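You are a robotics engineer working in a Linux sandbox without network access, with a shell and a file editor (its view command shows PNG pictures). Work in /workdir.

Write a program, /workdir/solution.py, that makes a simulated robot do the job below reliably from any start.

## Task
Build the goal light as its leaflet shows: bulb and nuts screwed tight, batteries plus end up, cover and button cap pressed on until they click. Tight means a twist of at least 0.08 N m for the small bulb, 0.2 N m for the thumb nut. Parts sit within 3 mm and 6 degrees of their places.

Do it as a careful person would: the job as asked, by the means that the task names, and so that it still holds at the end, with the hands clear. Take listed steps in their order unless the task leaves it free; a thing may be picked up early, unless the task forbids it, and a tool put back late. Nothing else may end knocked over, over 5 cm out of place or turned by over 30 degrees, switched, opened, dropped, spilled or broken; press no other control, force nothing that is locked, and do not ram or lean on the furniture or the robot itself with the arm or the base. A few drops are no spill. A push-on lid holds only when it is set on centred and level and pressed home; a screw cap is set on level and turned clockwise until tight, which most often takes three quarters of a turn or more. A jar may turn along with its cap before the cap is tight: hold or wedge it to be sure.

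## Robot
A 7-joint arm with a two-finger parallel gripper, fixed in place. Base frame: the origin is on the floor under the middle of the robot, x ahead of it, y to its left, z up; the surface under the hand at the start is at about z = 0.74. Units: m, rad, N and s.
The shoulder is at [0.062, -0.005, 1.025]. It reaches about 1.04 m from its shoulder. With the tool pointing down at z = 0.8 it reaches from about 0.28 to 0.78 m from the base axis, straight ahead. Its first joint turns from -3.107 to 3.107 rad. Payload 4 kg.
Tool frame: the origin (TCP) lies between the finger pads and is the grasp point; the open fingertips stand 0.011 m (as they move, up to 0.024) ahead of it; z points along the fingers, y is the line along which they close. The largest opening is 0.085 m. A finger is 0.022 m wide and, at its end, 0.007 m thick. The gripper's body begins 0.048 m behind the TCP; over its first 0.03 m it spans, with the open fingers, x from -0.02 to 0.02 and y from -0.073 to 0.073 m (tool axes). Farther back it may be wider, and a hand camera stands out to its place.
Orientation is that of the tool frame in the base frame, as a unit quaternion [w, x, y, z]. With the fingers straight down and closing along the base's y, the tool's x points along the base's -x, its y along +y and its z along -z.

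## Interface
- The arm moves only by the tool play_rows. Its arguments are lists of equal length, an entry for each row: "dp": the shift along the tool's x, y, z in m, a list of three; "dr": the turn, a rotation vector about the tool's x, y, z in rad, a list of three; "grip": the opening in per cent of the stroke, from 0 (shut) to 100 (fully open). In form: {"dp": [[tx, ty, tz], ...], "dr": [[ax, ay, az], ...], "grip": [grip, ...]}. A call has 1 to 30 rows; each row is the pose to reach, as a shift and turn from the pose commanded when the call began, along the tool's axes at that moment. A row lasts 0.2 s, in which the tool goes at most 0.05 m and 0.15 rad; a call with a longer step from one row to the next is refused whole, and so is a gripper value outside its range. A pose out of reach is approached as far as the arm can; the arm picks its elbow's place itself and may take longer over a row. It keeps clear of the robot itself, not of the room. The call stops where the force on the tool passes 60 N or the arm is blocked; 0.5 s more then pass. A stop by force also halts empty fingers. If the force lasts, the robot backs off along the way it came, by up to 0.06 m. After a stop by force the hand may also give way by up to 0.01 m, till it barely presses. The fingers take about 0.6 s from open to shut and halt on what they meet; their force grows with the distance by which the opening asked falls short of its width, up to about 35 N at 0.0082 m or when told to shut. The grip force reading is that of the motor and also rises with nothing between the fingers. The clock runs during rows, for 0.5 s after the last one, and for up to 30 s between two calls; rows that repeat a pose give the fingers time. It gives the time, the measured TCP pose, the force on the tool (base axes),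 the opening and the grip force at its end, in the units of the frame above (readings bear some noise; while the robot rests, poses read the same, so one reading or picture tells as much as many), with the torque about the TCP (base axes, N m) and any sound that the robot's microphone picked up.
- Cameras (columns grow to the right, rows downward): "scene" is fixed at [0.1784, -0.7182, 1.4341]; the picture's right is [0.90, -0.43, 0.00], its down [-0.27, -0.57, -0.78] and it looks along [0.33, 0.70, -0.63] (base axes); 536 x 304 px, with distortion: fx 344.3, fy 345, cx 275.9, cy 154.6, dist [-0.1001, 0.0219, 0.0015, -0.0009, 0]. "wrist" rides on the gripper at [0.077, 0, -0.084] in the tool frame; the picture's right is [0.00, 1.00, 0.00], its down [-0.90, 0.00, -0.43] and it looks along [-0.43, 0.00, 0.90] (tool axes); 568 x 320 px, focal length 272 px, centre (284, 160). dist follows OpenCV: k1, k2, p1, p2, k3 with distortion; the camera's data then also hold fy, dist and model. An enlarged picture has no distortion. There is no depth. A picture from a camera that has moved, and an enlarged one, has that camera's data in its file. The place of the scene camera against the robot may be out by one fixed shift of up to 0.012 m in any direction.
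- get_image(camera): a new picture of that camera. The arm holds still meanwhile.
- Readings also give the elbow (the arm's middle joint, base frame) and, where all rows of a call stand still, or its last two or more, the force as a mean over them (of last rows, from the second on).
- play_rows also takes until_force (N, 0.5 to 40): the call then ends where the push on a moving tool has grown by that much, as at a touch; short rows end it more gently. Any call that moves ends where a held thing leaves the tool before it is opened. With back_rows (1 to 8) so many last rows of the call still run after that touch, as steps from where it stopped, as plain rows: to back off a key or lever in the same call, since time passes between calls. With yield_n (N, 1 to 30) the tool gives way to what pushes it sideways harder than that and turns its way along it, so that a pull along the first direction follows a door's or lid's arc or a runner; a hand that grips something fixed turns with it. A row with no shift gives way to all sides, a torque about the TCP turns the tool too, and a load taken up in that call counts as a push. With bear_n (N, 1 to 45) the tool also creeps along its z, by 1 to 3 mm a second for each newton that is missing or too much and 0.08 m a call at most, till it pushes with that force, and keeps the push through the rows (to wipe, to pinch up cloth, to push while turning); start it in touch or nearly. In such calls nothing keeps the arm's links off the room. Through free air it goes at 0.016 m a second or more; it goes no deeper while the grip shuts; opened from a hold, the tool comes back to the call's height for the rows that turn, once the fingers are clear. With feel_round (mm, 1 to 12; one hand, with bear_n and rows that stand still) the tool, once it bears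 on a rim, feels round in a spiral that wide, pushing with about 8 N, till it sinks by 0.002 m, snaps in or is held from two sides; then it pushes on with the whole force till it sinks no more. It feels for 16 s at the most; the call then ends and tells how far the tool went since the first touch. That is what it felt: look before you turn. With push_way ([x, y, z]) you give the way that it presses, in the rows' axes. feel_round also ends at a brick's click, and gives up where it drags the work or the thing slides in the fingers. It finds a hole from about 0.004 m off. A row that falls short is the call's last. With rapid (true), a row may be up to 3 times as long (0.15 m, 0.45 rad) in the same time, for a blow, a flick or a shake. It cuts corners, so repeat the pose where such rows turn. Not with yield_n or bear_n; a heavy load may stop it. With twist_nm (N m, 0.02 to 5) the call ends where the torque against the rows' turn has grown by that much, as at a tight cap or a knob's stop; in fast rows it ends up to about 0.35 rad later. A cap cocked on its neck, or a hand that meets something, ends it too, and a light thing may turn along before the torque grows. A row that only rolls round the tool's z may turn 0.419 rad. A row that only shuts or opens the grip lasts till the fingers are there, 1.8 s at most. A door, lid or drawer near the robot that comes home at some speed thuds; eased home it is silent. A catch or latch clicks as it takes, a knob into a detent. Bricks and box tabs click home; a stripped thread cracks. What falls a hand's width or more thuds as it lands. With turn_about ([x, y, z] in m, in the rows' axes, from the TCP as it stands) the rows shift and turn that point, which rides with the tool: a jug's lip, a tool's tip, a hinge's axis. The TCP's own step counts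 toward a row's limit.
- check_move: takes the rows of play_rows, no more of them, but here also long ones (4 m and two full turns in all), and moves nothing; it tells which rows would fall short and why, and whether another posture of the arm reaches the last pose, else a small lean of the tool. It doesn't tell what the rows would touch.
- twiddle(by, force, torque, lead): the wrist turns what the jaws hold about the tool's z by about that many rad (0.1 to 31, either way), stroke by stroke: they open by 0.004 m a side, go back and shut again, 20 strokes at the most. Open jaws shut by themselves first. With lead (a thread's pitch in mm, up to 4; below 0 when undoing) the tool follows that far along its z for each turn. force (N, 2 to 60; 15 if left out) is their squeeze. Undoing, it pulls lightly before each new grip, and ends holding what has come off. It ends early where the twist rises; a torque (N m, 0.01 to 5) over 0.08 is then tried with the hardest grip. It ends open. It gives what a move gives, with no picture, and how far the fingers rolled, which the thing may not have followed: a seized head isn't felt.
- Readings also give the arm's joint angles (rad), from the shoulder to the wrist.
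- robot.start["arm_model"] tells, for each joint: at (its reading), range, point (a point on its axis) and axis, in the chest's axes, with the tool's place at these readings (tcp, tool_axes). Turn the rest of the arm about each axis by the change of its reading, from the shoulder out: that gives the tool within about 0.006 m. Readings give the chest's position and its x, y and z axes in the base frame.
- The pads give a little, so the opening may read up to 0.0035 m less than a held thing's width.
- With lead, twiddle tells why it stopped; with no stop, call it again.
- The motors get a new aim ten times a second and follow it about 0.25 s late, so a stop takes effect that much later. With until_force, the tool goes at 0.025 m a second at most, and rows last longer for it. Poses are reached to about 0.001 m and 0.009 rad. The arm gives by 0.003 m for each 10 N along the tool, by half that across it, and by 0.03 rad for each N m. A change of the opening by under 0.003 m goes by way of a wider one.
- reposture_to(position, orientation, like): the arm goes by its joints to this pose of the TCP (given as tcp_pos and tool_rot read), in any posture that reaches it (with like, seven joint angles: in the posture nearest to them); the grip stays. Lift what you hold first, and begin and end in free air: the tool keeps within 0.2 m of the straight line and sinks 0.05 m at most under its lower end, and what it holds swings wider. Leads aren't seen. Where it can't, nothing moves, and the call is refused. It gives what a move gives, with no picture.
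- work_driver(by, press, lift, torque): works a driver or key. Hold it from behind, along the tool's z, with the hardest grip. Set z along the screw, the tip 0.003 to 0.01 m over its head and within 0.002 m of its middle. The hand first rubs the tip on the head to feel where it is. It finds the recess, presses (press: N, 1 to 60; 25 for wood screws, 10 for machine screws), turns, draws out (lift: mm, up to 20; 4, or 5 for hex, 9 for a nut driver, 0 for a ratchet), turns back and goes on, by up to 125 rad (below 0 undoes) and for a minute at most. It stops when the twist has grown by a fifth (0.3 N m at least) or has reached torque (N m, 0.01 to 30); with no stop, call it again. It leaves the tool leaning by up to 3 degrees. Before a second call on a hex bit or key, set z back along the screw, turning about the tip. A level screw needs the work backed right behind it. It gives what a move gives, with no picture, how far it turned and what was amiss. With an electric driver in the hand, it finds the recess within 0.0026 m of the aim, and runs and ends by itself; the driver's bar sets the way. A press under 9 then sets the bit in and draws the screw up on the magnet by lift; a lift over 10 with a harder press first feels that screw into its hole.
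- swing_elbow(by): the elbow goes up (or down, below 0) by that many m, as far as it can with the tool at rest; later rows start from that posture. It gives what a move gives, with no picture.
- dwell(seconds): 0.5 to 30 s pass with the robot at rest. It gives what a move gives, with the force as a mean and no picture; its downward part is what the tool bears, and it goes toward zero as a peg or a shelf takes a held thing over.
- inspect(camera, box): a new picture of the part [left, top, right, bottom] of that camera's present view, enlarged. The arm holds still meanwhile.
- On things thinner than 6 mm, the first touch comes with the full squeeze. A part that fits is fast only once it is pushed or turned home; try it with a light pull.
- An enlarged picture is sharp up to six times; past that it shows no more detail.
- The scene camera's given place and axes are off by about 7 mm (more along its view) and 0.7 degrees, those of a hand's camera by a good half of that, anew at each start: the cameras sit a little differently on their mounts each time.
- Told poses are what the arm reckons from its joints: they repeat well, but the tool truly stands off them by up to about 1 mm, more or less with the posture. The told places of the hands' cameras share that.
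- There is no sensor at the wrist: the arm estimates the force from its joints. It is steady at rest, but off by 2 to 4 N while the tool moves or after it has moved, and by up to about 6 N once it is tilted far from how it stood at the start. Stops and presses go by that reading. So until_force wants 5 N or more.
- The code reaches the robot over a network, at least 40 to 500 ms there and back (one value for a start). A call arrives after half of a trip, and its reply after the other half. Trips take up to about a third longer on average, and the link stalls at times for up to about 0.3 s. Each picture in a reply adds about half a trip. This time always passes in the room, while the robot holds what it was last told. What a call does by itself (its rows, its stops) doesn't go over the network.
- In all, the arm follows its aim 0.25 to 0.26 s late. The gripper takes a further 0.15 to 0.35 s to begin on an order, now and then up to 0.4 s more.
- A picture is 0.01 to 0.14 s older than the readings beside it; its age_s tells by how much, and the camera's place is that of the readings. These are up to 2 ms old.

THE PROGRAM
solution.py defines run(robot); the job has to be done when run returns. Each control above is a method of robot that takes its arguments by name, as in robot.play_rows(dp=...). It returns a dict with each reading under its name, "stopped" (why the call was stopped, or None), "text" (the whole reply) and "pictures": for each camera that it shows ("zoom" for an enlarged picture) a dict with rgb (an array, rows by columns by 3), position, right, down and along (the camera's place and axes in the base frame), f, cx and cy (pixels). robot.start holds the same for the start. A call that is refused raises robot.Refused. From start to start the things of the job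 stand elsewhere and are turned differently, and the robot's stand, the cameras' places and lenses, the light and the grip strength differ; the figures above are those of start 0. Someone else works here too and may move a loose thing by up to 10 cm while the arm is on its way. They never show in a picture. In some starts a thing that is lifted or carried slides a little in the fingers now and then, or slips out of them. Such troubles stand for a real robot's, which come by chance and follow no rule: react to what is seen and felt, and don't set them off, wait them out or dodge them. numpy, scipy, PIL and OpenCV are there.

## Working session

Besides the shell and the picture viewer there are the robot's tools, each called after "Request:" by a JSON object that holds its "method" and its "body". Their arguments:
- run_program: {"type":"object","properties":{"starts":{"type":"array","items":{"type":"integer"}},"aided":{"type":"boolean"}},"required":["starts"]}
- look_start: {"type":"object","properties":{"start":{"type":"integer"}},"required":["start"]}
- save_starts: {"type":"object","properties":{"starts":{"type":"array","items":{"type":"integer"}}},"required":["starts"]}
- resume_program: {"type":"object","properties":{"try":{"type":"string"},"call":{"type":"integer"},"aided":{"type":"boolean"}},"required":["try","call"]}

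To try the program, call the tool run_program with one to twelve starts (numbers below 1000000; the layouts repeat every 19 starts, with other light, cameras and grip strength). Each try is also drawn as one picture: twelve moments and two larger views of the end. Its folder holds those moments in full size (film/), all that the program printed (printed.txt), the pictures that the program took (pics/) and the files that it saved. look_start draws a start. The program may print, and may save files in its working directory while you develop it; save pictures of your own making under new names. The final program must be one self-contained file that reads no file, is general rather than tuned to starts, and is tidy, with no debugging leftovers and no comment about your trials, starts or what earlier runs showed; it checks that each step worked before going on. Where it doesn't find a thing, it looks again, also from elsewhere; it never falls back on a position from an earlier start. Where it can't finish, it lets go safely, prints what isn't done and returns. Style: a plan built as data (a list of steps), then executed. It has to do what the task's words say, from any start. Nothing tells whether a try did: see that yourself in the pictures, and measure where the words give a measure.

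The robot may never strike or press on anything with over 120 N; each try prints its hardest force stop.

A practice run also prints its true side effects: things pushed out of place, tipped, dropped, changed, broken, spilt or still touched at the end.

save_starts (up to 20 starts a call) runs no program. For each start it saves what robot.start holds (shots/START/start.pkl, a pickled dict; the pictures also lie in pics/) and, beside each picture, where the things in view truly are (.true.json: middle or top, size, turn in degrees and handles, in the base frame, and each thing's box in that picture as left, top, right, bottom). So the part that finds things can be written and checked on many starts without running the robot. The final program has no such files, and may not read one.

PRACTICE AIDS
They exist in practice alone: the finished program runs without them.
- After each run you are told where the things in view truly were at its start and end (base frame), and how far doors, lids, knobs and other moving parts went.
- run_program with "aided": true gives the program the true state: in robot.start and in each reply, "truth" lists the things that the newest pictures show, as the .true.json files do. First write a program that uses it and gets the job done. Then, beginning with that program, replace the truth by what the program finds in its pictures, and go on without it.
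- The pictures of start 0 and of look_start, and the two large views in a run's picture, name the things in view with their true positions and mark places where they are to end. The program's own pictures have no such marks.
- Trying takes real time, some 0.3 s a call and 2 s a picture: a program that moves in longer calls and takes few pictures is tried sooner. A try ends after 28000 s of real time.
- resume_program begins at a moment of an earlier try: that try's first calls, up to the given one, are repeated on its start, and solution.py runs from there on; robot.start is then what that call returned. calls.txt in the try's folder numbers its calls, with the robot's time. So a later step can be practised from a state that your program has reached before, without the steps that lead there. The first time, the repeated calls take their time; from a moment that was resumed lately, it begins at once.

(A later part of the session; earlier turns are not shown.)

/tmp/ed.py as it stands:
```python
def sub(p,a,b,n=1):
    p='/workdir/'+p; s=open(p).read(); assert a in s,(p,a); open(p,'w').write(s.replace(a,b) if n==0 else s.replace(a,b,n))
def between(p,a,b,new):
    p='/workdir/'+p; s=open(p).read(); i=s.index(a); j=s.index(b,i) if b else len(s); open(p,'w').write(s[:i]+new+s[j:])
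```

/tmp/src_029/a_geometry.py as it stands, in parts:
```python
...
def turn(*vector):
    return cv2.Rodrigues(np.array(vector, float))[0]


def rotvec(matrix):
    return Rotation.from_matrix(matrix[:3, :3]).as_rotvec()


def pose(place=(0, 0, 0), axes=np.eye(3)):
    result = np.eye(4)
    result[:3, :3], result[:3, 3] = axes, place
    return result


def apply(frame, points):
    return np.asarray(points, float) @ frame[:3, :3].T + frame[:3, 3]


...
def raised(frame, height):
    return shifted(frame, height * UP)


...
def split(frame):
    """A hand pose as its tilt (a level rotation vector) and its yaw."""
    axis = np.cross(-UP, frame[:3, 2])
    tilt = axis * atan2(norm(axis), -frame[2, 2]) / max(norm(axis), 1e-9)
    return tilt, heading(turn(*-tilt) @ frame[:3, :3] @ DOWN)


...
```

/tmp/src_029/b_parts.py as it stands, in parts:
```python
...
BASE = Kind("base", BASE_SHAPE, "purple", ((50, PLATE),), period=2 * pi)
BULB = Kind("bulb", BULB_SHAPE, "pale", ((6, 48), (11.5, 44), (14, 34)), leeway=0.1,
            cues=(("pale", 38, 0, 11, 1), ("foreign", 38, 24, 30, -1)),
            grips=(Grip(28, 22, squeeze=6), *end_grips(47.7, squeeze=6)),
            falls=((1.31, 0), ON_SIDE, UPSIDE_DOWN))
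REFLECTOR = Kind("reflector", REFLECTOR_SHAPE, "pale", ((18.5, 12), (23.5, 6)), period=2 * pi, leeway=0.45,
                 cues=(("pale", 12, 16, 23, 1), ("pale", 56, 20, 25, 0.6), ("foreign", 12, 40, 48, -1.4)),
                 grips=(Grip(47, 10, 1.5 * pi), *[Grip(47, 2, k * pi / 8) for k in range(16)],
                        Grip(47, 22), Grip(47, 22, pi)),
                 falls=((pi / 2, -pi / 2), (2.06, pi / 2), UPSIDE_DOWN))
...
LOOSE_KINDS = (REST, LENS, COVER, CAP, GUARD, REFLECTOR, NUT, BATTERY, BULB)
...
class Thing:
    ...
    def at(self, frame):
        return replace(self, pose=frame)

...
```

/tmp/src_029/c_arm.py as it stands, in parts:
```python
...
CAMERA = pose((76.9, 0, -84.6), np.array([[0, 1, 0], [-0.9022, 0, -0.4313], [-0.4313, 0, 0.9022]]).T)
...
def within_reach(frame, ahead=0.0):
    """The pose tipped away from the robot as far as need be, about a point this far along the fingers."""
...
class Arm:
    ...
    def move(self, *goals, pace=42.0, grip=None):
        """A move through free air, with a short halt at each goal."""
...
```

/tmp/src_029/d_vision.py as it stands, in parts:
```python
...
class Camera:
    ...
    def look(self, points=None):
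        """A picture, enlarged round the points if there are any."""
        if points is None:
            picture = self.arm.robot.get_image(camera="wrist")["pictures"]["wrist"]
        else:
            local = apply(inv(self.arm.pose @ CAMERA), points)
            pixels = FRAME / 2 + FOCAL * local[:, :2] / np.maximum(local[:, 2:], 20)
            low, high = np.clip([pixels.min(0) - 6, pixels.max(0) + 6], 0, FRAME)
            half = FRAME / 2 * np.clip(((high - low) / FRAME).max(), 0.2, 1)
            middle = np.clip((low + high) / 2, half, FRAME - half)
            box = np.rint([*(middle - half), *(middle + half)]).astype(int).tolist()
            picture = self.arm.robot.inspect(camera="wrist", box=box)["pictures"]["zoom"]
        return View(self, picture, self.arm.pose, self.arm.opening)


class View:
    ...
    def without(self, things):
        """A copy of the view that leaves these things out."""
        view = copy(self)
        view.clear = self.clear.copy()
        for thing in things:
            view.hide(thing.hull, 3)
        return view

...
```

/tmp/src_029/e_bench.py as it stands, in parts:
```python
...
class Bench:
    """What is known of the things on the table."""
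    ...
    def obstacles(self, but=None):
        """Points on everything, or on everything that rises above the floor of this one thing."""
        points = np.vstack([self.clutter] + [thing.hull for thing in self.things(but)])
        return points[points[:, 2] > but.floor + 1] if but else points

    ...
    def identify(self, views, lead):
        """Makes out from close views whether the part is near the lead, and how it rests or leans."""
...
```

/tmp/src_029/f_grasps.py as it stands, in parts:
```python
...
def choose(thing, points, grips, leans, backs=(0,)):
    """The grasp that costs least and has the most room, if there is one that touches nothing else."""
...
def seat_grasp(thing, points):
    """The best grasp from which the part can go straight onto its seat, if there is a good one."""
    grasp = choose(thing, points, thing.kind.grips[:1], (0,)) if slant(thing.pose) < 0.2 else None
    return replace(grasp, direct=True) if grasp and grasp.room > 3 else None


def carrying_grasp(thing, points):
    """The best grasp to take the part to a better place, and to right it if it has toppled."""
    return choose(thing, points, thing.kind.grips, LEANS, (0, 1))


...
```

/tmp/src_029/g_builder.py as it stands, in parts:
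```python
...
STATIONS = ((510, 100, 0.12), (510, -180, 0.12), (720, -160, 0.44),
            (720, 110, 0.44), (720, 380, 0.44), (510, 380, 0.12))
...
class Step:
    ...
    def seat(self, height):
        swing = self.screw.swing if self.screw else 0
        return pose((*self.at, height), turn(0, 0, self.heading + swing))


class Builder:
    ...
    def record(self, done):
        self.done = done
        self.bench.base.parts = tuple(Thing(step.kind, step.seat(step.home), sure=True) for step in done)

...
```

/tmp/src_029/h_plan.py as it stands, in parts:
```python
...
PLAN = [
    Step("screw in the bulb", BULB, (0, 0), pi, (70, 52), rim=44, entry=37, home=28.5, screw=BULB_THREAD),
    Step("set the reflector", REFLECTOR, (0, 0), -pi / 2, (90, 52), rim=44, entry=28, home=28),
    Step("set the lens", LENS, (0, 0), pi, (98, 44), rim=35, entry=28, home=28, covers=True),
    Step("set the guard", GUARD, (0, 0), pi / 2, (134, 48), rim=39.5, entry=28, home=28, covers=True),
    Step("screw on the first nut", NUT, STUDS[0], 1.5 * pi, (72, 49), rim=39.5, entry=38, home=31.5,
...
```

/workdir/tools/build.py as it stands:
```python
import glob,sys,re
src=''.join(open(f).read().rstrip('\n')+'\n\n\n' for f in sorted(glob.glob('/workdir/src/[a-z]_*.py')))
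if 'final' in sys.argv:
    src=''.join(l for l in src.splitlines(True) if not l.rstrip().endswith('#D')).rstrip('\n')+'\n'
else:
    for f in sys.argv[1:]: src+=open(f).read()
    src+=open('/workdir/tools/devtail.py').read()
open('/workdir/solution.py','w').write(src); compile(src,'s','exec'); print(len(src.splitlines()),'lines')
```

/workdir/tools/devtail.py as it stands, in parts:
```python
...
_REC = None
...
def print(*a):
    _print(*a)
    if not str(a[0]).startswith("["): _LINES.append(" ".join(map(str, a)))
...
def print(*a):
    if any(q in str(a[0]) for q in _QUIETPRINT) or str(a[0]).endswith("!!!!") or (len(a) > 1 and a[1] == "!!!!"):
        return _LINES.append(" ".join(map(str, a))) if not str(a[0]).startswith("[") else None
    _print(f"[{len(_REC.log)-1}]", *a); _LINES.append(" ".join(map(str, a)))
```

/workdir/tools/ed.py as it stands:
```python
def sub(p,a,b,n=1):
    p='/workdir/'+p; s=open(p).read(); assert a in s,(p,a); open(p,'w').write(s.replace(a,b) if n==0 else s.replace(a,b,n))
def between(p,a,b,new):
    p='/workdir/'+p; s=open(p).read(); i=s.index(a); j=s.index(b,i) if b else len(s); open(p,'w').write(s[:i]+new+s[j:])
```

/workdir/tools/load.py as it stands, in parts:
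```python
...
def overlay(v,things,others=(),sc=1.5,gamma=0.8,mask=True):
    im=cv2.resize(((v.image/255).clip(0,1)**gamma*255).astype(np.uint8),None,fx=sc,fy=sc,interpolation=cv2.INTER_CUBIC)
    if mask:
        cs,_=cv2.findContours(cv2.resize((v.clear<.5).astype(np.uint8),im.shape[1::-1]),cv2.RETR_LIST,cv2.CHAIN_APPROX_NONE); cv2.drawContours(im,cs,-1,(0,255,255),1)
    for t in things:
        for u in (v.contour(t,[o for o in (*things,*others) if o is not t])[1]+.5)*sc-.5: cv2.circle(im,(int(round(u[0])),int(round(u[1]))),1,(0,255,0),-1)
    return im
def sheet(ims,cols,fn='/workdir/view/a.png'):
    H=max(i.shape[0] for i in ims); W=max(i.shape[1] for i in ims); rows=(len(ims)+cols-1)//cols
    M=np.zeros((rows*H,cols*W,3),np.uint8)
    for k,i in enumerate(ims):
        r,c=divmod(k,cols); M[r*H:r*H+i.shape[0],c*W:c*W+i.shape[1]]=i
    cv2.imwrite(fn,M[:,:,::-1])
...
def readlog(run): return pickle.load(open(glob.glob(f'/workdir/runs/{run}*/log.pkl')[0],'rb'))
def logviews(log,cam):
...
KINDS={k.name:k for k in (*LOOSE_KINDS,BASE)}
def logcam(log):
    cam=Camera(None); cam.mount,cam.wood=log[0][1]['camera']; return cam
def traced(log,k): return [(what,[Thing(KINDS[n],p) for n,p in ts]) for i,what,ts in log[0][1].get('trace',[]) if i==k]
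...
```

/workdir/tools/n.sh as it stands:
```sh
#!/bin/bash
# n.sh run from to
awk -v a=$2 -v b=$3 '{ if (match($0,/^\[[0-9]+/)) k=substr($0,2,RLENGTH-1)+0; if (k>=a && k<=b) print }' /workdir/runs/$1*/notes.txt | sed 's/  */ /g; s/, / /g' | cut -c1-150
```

```bash
cd /workdir; sed -i "s/sub('\([a-z]_[a-z]*\)',/sub('src\/\1.py',/" /tmp/e.py; tools/py /tmp/e.py; cat > /tmp/t.py <<'E'
from load import *
import time
for run,ks,seatk in (('029_start49',(159,169),None),):
    log=readlog(run); cam=logcam(log); V=logviews(log,cam)
    print([ (i,w) for i,w,t in log[0][1]['trace'] if 119<=i<=170])
    st=log[0][1]['set the reflector']
    b=Bench(); 
    found=[ts for i,w,ts in log[0][1]['trace'] if w=='found' and i<150][-1]
    things=[Thing(KINDS[n],p,sure=True) for n,p in found]
    b.base=things[0]; b.loose=[t for t in things[1:] if t.kind is not REFLECTOR]; b.area=st['area']
    b.base.parts=(Thing(BULB,PLAN[0].seat(PLAN[0].home),sure=True),)
    i,ts=[(i,ts) for i,w,ts in log[0][1]['trace'] if w=='seat' and i<150][-1]
    b.base.pose=[ts for j,w,ts in log[0][1]['trace'] if w=='base' and j==i][0][0][1]
    lead=Thing(REFLECTOR,ts[0][1],merit=np.inf,nested=True)
    views=[V[k] for k in V if 159<k<=169]; print(len(views))
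    b.identify(views,lead)
    t=b.loose[-1]; print(t.kind.name,t.merit,(inv(b.base.pose@PLAN[1].seat(28))@t.pose)[:3,3],rotvec(inv(b.base.pose@PLAN[1].seat(28))@t.pose)*100)
    pts=b.obstacles(t)
    print(choose(t,pts,t.kind.grips[:1],(0,))); g=carrying_grasp(t,pts); print(g)
    for tw in (0.2,0.5,1,1.5,-1,-1.5,2.5,3.1):
        u=t.at(t.pose@pose(axes=turn(0,0,tw))); g=seat_grasp(u,pts) or carrying_grasp(u,pts); print(tw,g)
E
tools/py /tmp/t.py
```

```text
[(119, 'base'), (119, 'seat'), (135, 'found'), (138, 'base'), (138, 'seat'), (149, 'identify'), (159, 'identify'), (169, 'identify')]
3
   identify reflector [518.63, 134.92, 796.08] 0.96/s3.14/z28 0.83/s1.57/z28 0.82/s1.57/z28 0.82/s3.14/z28 | 1.37/s0.00/z28 0.96/s3.14/z28 -0.14/s1.57/z26 -0.05/s1.29/z13 0.96/s3.14/z28
reflector 1.3694476673673557 [ 0.25 -0.2   0.08] [ -0.08  -0.19 -10.22]
Grasp(grip=Grip(width=47, tips=10, yaw=4.71238898038469, squeeze=12.0, slack=5.0, lengthwise=False), spin=np.float64(0.0), lean=0, back=0.0, opening=65, room=np.float64(3.0162095122689734), leaves=0, direct=False)
Grasp(grip=Grip(width=47, tips=22, yaw=0.0, squeeze=12.0, slack=5.0, lengthwise=False), spin=np.float64(0.0), lean=np.float64(0.0), back=0.0, opening=65, room=np.float64(9.358851434710402), leaves=0, direct=False)
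0.2 Grasp(grip=Grip(width=47, tips=10, yaw=4.71238898038469, squeeze=12.0, slack=5.0, lengthwise=False), spin=np.float64(0.0), lean=0, back=0.0, opening=65, room=np.float64(3.01403155527462), leaves=0, direct=True)
0.5 Grasp(grip=Grip(width=47, tips=10, yaw=4.71238898038469, squeeze=12.0, slack=5.0, lengthwise=False), spin=np.float64(0.0), lean=0, back=0.0, opening=65, room=np.float64(3.022358974617738), leaves=0, direct=True)
1 Grasp(grip=Grip(width=47, tips=10, yaw=4.71238898038469, squeeze=12.0, slack=5.0, lengthwise=False), spin=np.float64(0.0), lean=0, back=0.0, opening=65, room=np.float64(3.044939140394127), leaves=0, direct=True)
1.5 Grasp(grip=Grip(width=47, tips=10, yaw=4.71238898038469, squeeze=12.0, slack=5.0, lengthwise=False), spin=np.float64(0.0), lean=0, back=0.0, opening=65, room=np.float64(3.042262113138783), leaves=0, direct=True)
-1 Grasp(grip=Grip(width=47, tips=10, yaw=4.71238898038469, squeeze=12.0, slack=5.0, lengthwise=False), spin=np.float64(0.0), lean=0, back=0.0, opening=65, room=np.float64(3.0195912700383163), leaves=0, direct=True)
-1.5 Grasp(grip=Grip(width=47, tips=10, yaw=4.71238898038469, squeeze=12.0, slack=5.0, lengthwise=False), spin=np.float64(0.0), lean=0, back=0.0, opening=65, room=np.float64(3.0339774096454235), leaves=0, direct=True)
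2.5 Grasp(grip=Grip(width=47, tips=10, yaw=4.71238898038469, squeeze=12.0, slack=5.0, lengthwise=False), spin=np.float64(0.0), lean=0, back=0.0, opening=65, room=np.float64(3.0118734245412284), leaves=0, direct=True)
3.1 Grasp(grip=Grip(width=47, tips=10, yaw=4.71238898038469, squeeze=12.0, slack=5.0, lengthwise=False), spin=np.float64(0.0), lean=0, back=0.0, opening=65, room=np.float64(3.011873424541342), leaves=0, direct=True)
```

```bash
cd /workdir; cat > /tmp/e.py <<'E'
from ed import *
sub('src/f_grasps.py','''if grasp and grasp.room > 3 else None''','''if grasp and (grasp.room > 3 or thing.nested) else None''')
E
tools/py /tmp/e.py
cat > tools/mkresume.py <<'E'
# mkresume.py run step_index begun : writes dev/resume.py, restoring the builder's state before that step
import sys,base64
from load import *
out={}
for spec in sys.argv[1:]:
    run,k,call=spec.split(':'); k=int(k); log=readlog(run)
    st=log[0][1][PLAN[k].name]
    pos=[o for n,kw,o in log[:int(call)+1] if isinstance(o,dict) and 'tcp_pos' in o][-1]['tcp_pos']
    out[tuple(np.round(pos,4).tolist())]=dict(k=k,mount=st['mount'].tolist(),wood=st['wood'].tolist(),base=st['base'].tolist(),loose=[(n,p.tolist()) for n,p in st['loose']],area=st['area'].tolist())
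open('/workdir/dev/resume.py','w').write('''

_STATES = %r
_init0 = Builder.__init__
def _init(self, robot):
    _init0(self, robot)
    st = _STATES[min(_STATES, key=lambda p: norm(np.array(p) - robot.start["tcp_pos"]))]
    K = {k.name: k for k in LOOSE_KINDS}
    self.camera.mount, self.camera.wood, self.calibrated = np.array(st["mount"]), np.array(st["wood"], np.float32), True
    _REC.log[0][1]["camera"] = self.camera.mount, self.camera.wood
    b = self.bench
    b.base = Thing(BASE, np.array(st["base"]), sure=True)
    b.loose = [Thing(K[n], np.array(p), sure=True) for n, p in st["loose"] if K[n] is not PLAN[st["k"]].kind]
    b.area = np.float32(st["area"])
    self.record(PLAN[:st["k"]]); self.begun = PLAN[st["k"]]
    self.arm.move(within_reach(raised(self.arm.aim, 120)))
    views = []
    for x, y, lean in STATIONS[:1]:
        views.append(self.camera.look())
    b.backdrop = [v.without(b.loose) for v in views]
    del PLAN[st["k"] + 2:]
Builder.__init__ = _init
''' % out)
E
tools/py tools/mkresume.py 029_start49:1:119 029_start52:1:155 && python3 tools/build.py dev/resume.py; ls runs | tail -8
```

```text
1860 lines
028_start46
028_start47
029_start48
029_start49
029_start50
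029_start51
029_start52
029_start53
```

Request:
{"method": "resume_program", "body": {"try": "029_start52", "call": 155}}

```text
start 52: the program ran to its end; ended at 515 s after 85 calls; force stops 0; side effects: none; picture: runs/030_start52/film.png
truly, at the start (base frame, m): lamp reflector middle [0.498, 0.191, 0.768], turned 139.0 degrees; red lens middle [0.777, 0.363, 0.786], turned 90.0 degrees; wire guard middle [0.747, 0.489, 0.798], turned -3.0 degrees; blue battery middle [0.714, -0.161, 0.765], turned 64.0 degrees; blue battery middle [0.536, -0.163, 0.765], turned 162.0 degrees; small bulb middle [0.732, 0.152, 0.764], turned 12.0 degrees; thumb nut middle [0.697, -0.297, 0.747], turned 149.0 degrees; thumb nut middle [0.448, 0.097, 0.747], turned 121.0 degrees; battery cover middle [0.401, -0.199, 0.758], turned 159.0 degrees; yellow button cap middle [0.724, -0.033, 0.749], turned 146.0 degrees; bulb rest middle [0.585, 0.235, 0.749], turned -90.0 degrees; goal light base middle [0.62, 0.037, 0.769], turned -90.0 degrees
truly, at the end (base frame, m): red lens middle [0.62, 0.085, 0.814], turned -8.0 degrees; wire guard middle [0.747, 0.489, 0.798], turned -3.0 degrees; blue battery middle [0.714, -0.161, 0.765], turned 64.0 degrees; blue battery middle [0.536, -0.163, 0.765], turned 162.0 degrees; thumb nut middle [0.697, -0.297, 0.747], turned 149.0 degrees; thumb nut middle [0.448, 0.097, 0.747], turned 121.0 degrees; battery cover middle [0.401, -0.199, 0.758], turned 159.0 degrees; yellow button cap middle [0.724, -0.033, 0.749], turned 146.0 degrees; goal light base middle [0.62, 0.038, 0.769], turned -90.0 degrees; bulb rest middle [0.585, 0.235, 0.749], turned -90.0 degrees; goal light leaflet middle [0.888, -0.014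, 0.873], turned -88.0 degrees
truly, parts that move: neck spring turns from 0 (shut) to 10 (open) degrees: 0 at the start, 0 to 0 on the way, 0 at the end
[85] cpu 106 sim 515 calls 86
```

```bash
cd /workdir; tools/n.sh 030_start52 0 100
```

```text
[2 333s] == get ready
[3 335s] == set the reflector
[17 351s] found n cap:1.51 rest:1.50 lens:1.42 b nut:1.35 cover:1.34 b nut:1.31 ttery:1.24 ttery:1.21 guard:1.13 ector:0.76?
[20 386s] base 0.73 [0.1 0.72] 3.6
[20 386s] seat 0.77 [0.5 0.5 0.5 0.6 -0.1 14.8] | 0.77 [0.5 0.6 0.5 0.7 -0.1 14.7] 0.550000011920929
[29 405s] identify reflector [618.98 84.77 795.98] 0.88/s1.57/z28 0.85/s1.57/z28 0.39/s0.00/z28 0.10/s0.00/z28 | 1.39/s0.00/z28 0.88/s1.51/z33 -0.01/s
[29 405s] take reflector slant 0.0 tilt 0.0 roll 0.0 w 47 open 65 back 0.0 room 2.93 leaves 0 direct
[32 440s] confirm reflector [619.2 84.6] 0.73 0.27
[35 442s] confirm reflector [618.95 84.78] 0.73 0.55
[38 448s] closed 46.8 [0.27 0.05 -0.28]
[39 448s] load 0.67 [-0.6 -0.2 0.0 -0.3 0.0] | 0.64 [6.1 -1.2 7.3 18.1 -1.1] 46.8 
[43 452s] base 0.7 [-0.22 0.01] 4.25
[43 452s] seat 0.78 [0.4 1.0 0.5 0.7 -0.2 -0.8] | 0.78 [0.4 1.1 0.6 0.7 -0.2 -0.9] 0.6100000143051147
[43 452s] == set the lens
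[43 452s] take lens slant 0.0 tilt 0.3 roll 0.06 w 58 open 76 back 0.0 room 25.61 leaves 0 
[46 457s] confirm lens [776.49 362.96] 0.78 1.13
[49 459s] confirm lens [776.51 362.74] 0.78 0.22
[52 465s] closed 57.2 [-0.69 -0.46 0.21]
[53 465s] load 0.79 [-0.4 -0.0 -0.0 -0.2 -0.0] | 0.77 [-0.8 0.1 3.7 -1.3 -0.1] 57.2 
[56 471s] load 0.81 [-0.0 0.1 -1.0 -0.0 0.0] | 0.77 [-0.8 0.1 -70.6 -312.8 -0.8] 57.2 
[58 477s] put down [450.13 -12.16 741.28] 0.0 741.27
[58 477s] take lens slant 0.0 tilt 0.0 roll 0.03 w 58 open 76 back 0.0 room 40.0 leaves 0 direct
[60 480s] elbow 0.95 0.59 [-0.06 -0.28 -0.1]
[62 483s] confirm lens [449.88 -12.11] 0.87 0.25
[65 485s] confirm lens [449.98 -12.02] 0.87 0.14
[68 491s] closed 57.6 [-0.38 0.02 -0.4]
[69 491s] load 0.83 [-0.6 -0.0 -0.0 -0.0 0.0] | 0.8 [-2.1 -0.0 2.7 -7.0 -0.0] 57.6 
[72 495s] base 0.73 [0.78 -0.83] 2.94
[72 495s] load 0.83 [0.1 0.1 -0.5 0.1 -0.0] | 0.83 [-0.3 -0.0 0.2 -2.1 0.0] 57.6 
[76 500s] base 0.75 [-0.38 0.6] 6.11
[76 500s] load 0.86 [0.1 -0.0 0.1 0.1 0.0] | 0.86 [0.3 -0.0 1.7 7.3 -0.0] 57.2 
[79 506s] down 28.42 [0.13 0.24] []
[82 509s] base 0.74 [0.27 -0.37] 10.17
[82 509s] seat 0.88 [0.8 -0.1 1.3 0.6 -1.1 -0.0] | 0.88 [0.8 -0.1 1.3 0.7 -1.2 -0.0] 0.699999988079071
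[82 509s] == withdraw
```

Request:
{"method": "resume_program", "body": {"try": "029_start49", "call": 119}}

```text
start 49: the program ran to its end; ended at 671 s after 130 calls; force stops 0; side effects: none; picture: runs/031_start49/film.png
truly, at the start (base frame, m): lamp reflector middle [0.562, 0.29, 0.768], turned 69.0 degrees; red lens middle [0.621, 0.45, 0.786], turned 152.0 degrees; wire guard middle [0.433, 0.444, 0.798], turned -84.0 degrees; blue battery middle [0.682, -0.186, 0.765], turned 163.0 degrees; blue battery middle [0.707, -0.256, 0.765], turned -78.0 degrees; small bulb middle [0.628, 0.057, 0.764], turned 169.0 degrees; thumb nut middle [0.35, -0.291, 0.747], turned 64.0 degrees; thumb nut middle [0.632, -0.098, 0.747], turned -155.0 degrees; battery cover middle [0.539, -0.183, 0.758], turned 175.0 degrees; yellow button cap middle [0.365, -0.056, 0.749], turned 135.0 degrees; bulb rest middle [0.485, 0.285, 0.749], turned -90.0 degrees; goal light base middle [0.52, 0.087, 0.769], turned -90.0 degrees
truly, at the end (base frame, m): red lens middle [0.52, 0.135, 0.814], turned 88.0 degrees; wire guard middle [0.433, 0.444, 0.798], turned -84.0 degrees; blue battery middle [0.682, -0.186, 0.765], turned 163.0 degrees; blue battery middle [0.707, -0.256, 0.765], turned -78.0 degrees; thumb nut middle [0.35, -0.291, 0.747], turned 64.0 degrees; thumb nut middle [0.632, -0.098, 0.747], turned -155.0 degrees; battery cover middle [0.539, -0.183, 0.758], turned 175.0 degrees; yellow button cap middle [0.365, -0.056, 0.749], turned 135.0 degrees; goal light base middle [0.519, 0.088, 0.769], turned -90.0 degrees; goal light leaflet middle [0.811, 0.102, 0.873], turned -81.0 degrees; bulb rest middle [0.485, 0.285, 0.749],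 turned -90.0 degrees
truly, parts that move: neck spring turns from 0 (shut) to 10 (open) degrees: 0 at the start, 0 to 0 on the way, 0 at the end
[43] While trying to set the reflector: the reflector does not sit in its place.
[130] cpu 248 sim 671 calls 131
```

```bash
cd /workdir; tools/n.sh 031_start49 0 130
```

```text
[2 337s] == get ready
[3 340s] == set the reflector
[17 359s] found n cap:1.49 rest:1.47 lens:1.44 b nut:1.37 cover:1.37 b nut:1.32 ttery:1.21 ttery:1.18 guard:1.12 ector:0.76?
[20 394s] base 0.71 [0.02 0.11] 5.63
[20 394s] seat 0.75 [0.5 0.1 0.3 0.8 -0.0 -10.0] | 0.75 [0.5 0.1 0.3 0.8 -0.0 -9.9] 0.5299999713897705
[29 415s] identify reflector [518.59 134.92 796.08] 0.92/s3.14/z28 0.84/s1.57/z28 0.83/s1.57/z28 0.37/s0.00/z28 | 1.37/s0.00/z28 -0.11/s3.14/z24 0.88/
[29 415s] take reflector slant 0.0 tilt 0.0 roll -0.38 w 47 open 65 back 0.0 room 3.04 leaves 0 direct
[32 452s] confirm reflector [518.27 134.6] 0.71 0.49
[35 454s] confirm reflector [518.43 134.77] 0.65 5.59
[38 461s] closed 45.5 [0.21 0.05 0.12]
[39 461s] load 0.65 [-0.5 0.1 0.0 0.0 0.0] | 0.6 [7.1 0.2 1.7 12.6 0.3] 45.5 
[43 467s] base 0.69 [-0.08 0.24] 4.3
[43 467s] seat 0.74 [0.4 0.9 0.3 0.8 -0.2 23.4] | 0.74 [0.4 0.9 0.5 0.8 -0.1 23.3] 0.5899999737739563
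[43 467s] !!!!
While trying to set the reflector: the reflector does not sit in its place.
[43 467s] == set the reflector
[57 488s] found rest:1.50 n cap:1.49 lens:1.43 cover:1.42 b nut:1.33 b nut:1.31 ttery:1.17 ttery:1.16 guard:1.10
[60 524s] base 0.67 [-0.06 0.19] 5.93
[60 524s] seat 0.76 [0.4 0.8 -0.0 0.7 -0.2 23.3] | 0.65 [0.4 0.8 -0.0 0.6 -0.0 -5.2] 0.6100000143051147
[65 535s] elbow 0.9 0.58 [-0.15 -0.01 0.06]
[70 546s] identify reflector [519.21 135.19 796.09] 0.96/s3.14/z28 0.80/s1.57/z28 0.35/s0.00/z28 0.07/s0.00/z28 | 1.35/s0.00/z28 0.97/s3.14/z28 0.87/s
[70 546s] take reflector slant 0.0 tilt 0.0 roll -0.05 w 47 open 65 back 0.0 room 3.06 leaves 0 direct
[73 583s] confirm reflector [519.12 135.01] 0.69 0.25
[76 586s] confirm reflector [519.18 135.03] 0.73 0.1
[79 592s] closed 46.7 [-0.35 -0.21 0.31]
[80 592s] load 0.61 [-0.2 0.2 -0.0 0.2 0.0] | 0.71 [5.8 1.1 5.7 15.6 1.1] 46.7 
[84 597s] base 0.67 [-0.08 0.08] 5.78
[84 597s] seat 0.74 [0.1 1.1 0.2 0.9 -0.1 0.6] | 0.75 [0.1 1.1 0.3 0.9 -0.1 0.5] 0.6200000047683716
[84 597s] == set the lens
[84 597s] take lens slant 0.0 tilt 0.1 roll 0.5 w 58 open 76 back 0.0 room 18.44 leaves 0 
[87 604s] confirm lens [620.68 449.77] 0.85 1.16
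[90 606s] confirm lens [620.6 449.98] 0.84 0.23
[93 613s] closed 57.5 [0.03 -0.23 0.06]
[94 613s] load 0.8 [-0.5 0.1 0.0 -0.0 -0.0] | 0.78 [-0.9 0.1 1.4 -1.8 -0.0] 57.5 
[97 618s] load 0.82 [0.2 0.1 1.9 0.2 -0.0] | 0.79 [-0.2 0.2 3.0 -3.1 -0.0] 56.8 
[99 625s] put down [558.36 402.06 738.7] 0.0 738.59
[99 625s] take lens slant 0.0 tilt 0.0 roll -0.03 w 58 open 76 back 0.0 room 30.44 leaves 0 direct
[102 629s] confirm lens [558.95 403.01] 0.86 1.12
[105 631s] confirm lens [558.85 402.79] 0.86 0.25
[108 638s] closed 58.0 [0.15 0.21 -0.0]
[109 638s] load 0.81 [-0.2 0.1 -0.0 -0.0 0.0] | 0.78 [-2.0 0.4 3.4 -6.5 -0.3] 58.0 
[112 643s] base 0.74 [0.19 -0.44] 2.24
[112 643s] load 0.83 [0.1 0.0 -0.6 0.1 0.0] | 0.83 [-0.0 0.1 0.3 1.7 -0.0] 58.0 
[118 652s] base 0.73 [0.26 0.41] 7.09
[118 652s] load 0.86 [0.1 -0.0 0.2 0.2 0.0] | 0.86 [0.3 -0.0 0.2 1.5 0.0] 58.0 
[124 662s] down 28.82 [-0.07 -0.19] []
[127 665s] base 0.76 [0.56 -0.1] 10.39
[127 665s] seat 0.89 [0.7 -0.0 1.2 -0.2 -1.0 0.0] | 0.89 [0.7 -0.0 1.2 -0.2 -1.0 0.0] 0.7099999785423279
[127 665s] == withdraw
```

```bash
cd /workdir; cat > /tmp/s.py <<'E'
from load import *
ims=[]
for run,ks in (('031_start49',[32,35,60]),('029_start52',[124,127,131,134,140,149])):
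    log=readlog(run); V=logviews(log,logcam(log))
    for k in ks:
        im=overlay(V[k],[t for w,ts in traced(log,k) if w!='base' for t in ts[:1]],sc=0.95,mask=True); cv2.putText(im,str(k),(4,16),0,0.55,(255,255,0),2); ims.append(im)
sheet(ims,3)
E
tools/py /tmp/s.py
```

```text
(no output)
```

View /workdir/view/a.png

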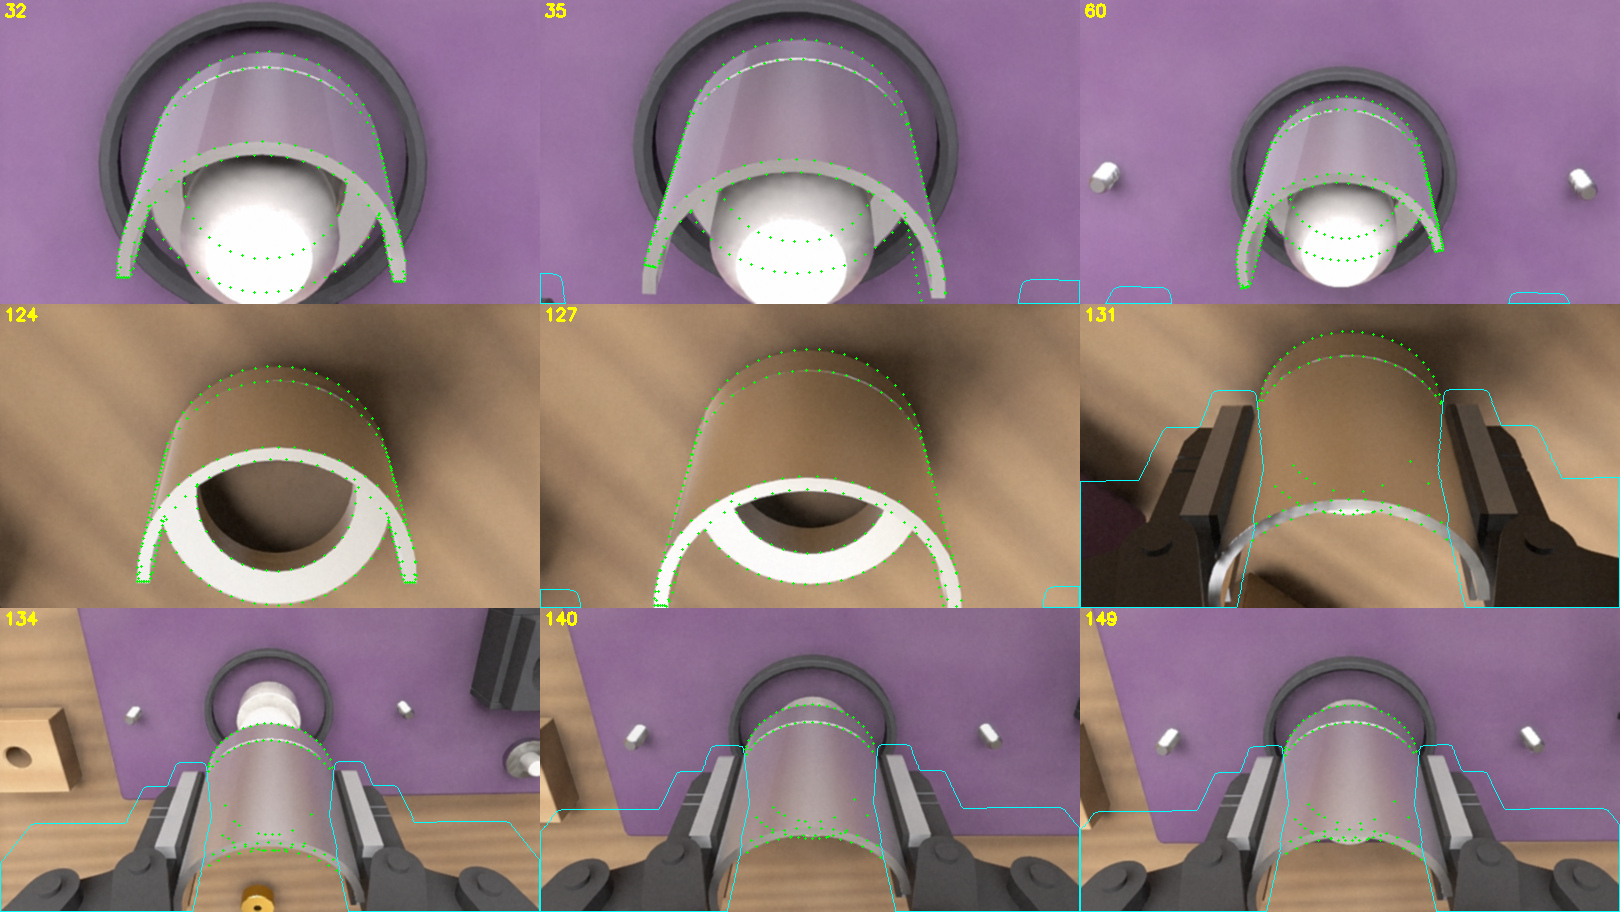

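```bash
cd /workdir; cat > /tmp/e.py <<'E'
from ed import *
sub('src/d_vision.py','local = apply(inv(self.arm.pose @ CAMERA), points)','local = apply(inv(self.arm.pose @ CAMERA @ self.mount), points)')
sub('src/d_vision.py','[pixels.min(0) - 6, pixels.max(0) + 6]','[pixels.min(0) - 8, pixels.max(0) + 8]')
E
tools/py /tmp/e.py; for d in runs/02[5-9]*; do [ -f $d/notes.txt ] && { echo -n "$d: "; grep -A14 "take reflector.*direct" $d/notes.txt | grep "confirm refl\|\] *seat" | sed 's/, / /g; s/  */ /g' | awk '/confirm/{printf "c%s ",$NF} /seat/{printf "S%s | ",$10}'; echo; }; done; cat > /tmp/t.py <<'E'
from load import *
for f in sorted(glob.glob('/workdir/runs/029*')):
    log=readlog(f.split('/')[-1]); m=log[0][1]['camera'][0]; print(f[-7:],m[:3,3],rotvec(m)*272)
E
tools/py /tmp/t.py
```

```text
runs/025_start40: c1.38 c0.27 c1.0 c0.44 
runs/025_start41: c1.75 c1.35 
runs/026_start42: c0.43 c0.2 
runs/026_start43: c8.73 c0.51 c0.57 
runs/027_start101: c1.24 c0.43 S0.5] | 
runs/027_start44: c2.04 c0.33 S2.2] | 
runs/027_start45: c2.1 c0.81 c9.84 c0.24 c0.32 S-3.3] | 
runs/028_start46: c0.73 c0.16 S-112.7] | c0.43 c0.23 c0.08 S-0.6] | 
runs/028_start47: c0.83 c0.42 S203.6] | c1.22 c0.39 c0.28 S-0.3] | 
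runs/029_start48: c3.09 c0.24 S0.9] | 
runs/029_start49: c0.37 c0.46 c0.27 S-9.9] | 
runs/029_start50: c0.77 c0.46 S-0.2] | 
runs/029_start51: c1.25 c0.44 S-0.8] | 
runs/029_start52: c1.53 c1.88 
runs/029_start53: c1.45 c0.7 S-0.5] | 
start48 [-0.67 -2.74 -0.91] [ 0.17 -1.57 -1.33]
start49 [ 1.88 -0.75 -8.2 ] [ 2.52 -0.06 -3.89]
start50 [ 3.12  1.48 -4.61] [ 0.24 -0.87 -0.73]
start51 [ 1.55 -1.48  3.67] [ 1.18 -0.04 -0.13]
start52 [ 0.74 -3.06 -5.84] [ 1.27 -1.37  1.77]
start53 [ 0.04  1.65 -3.73] [ 0.24  3.4  -3.16]
```

```bash
cd /workdir; python3 tools/build.py; cp -r src /tmp/src_032
```

```text
1838 lines
```

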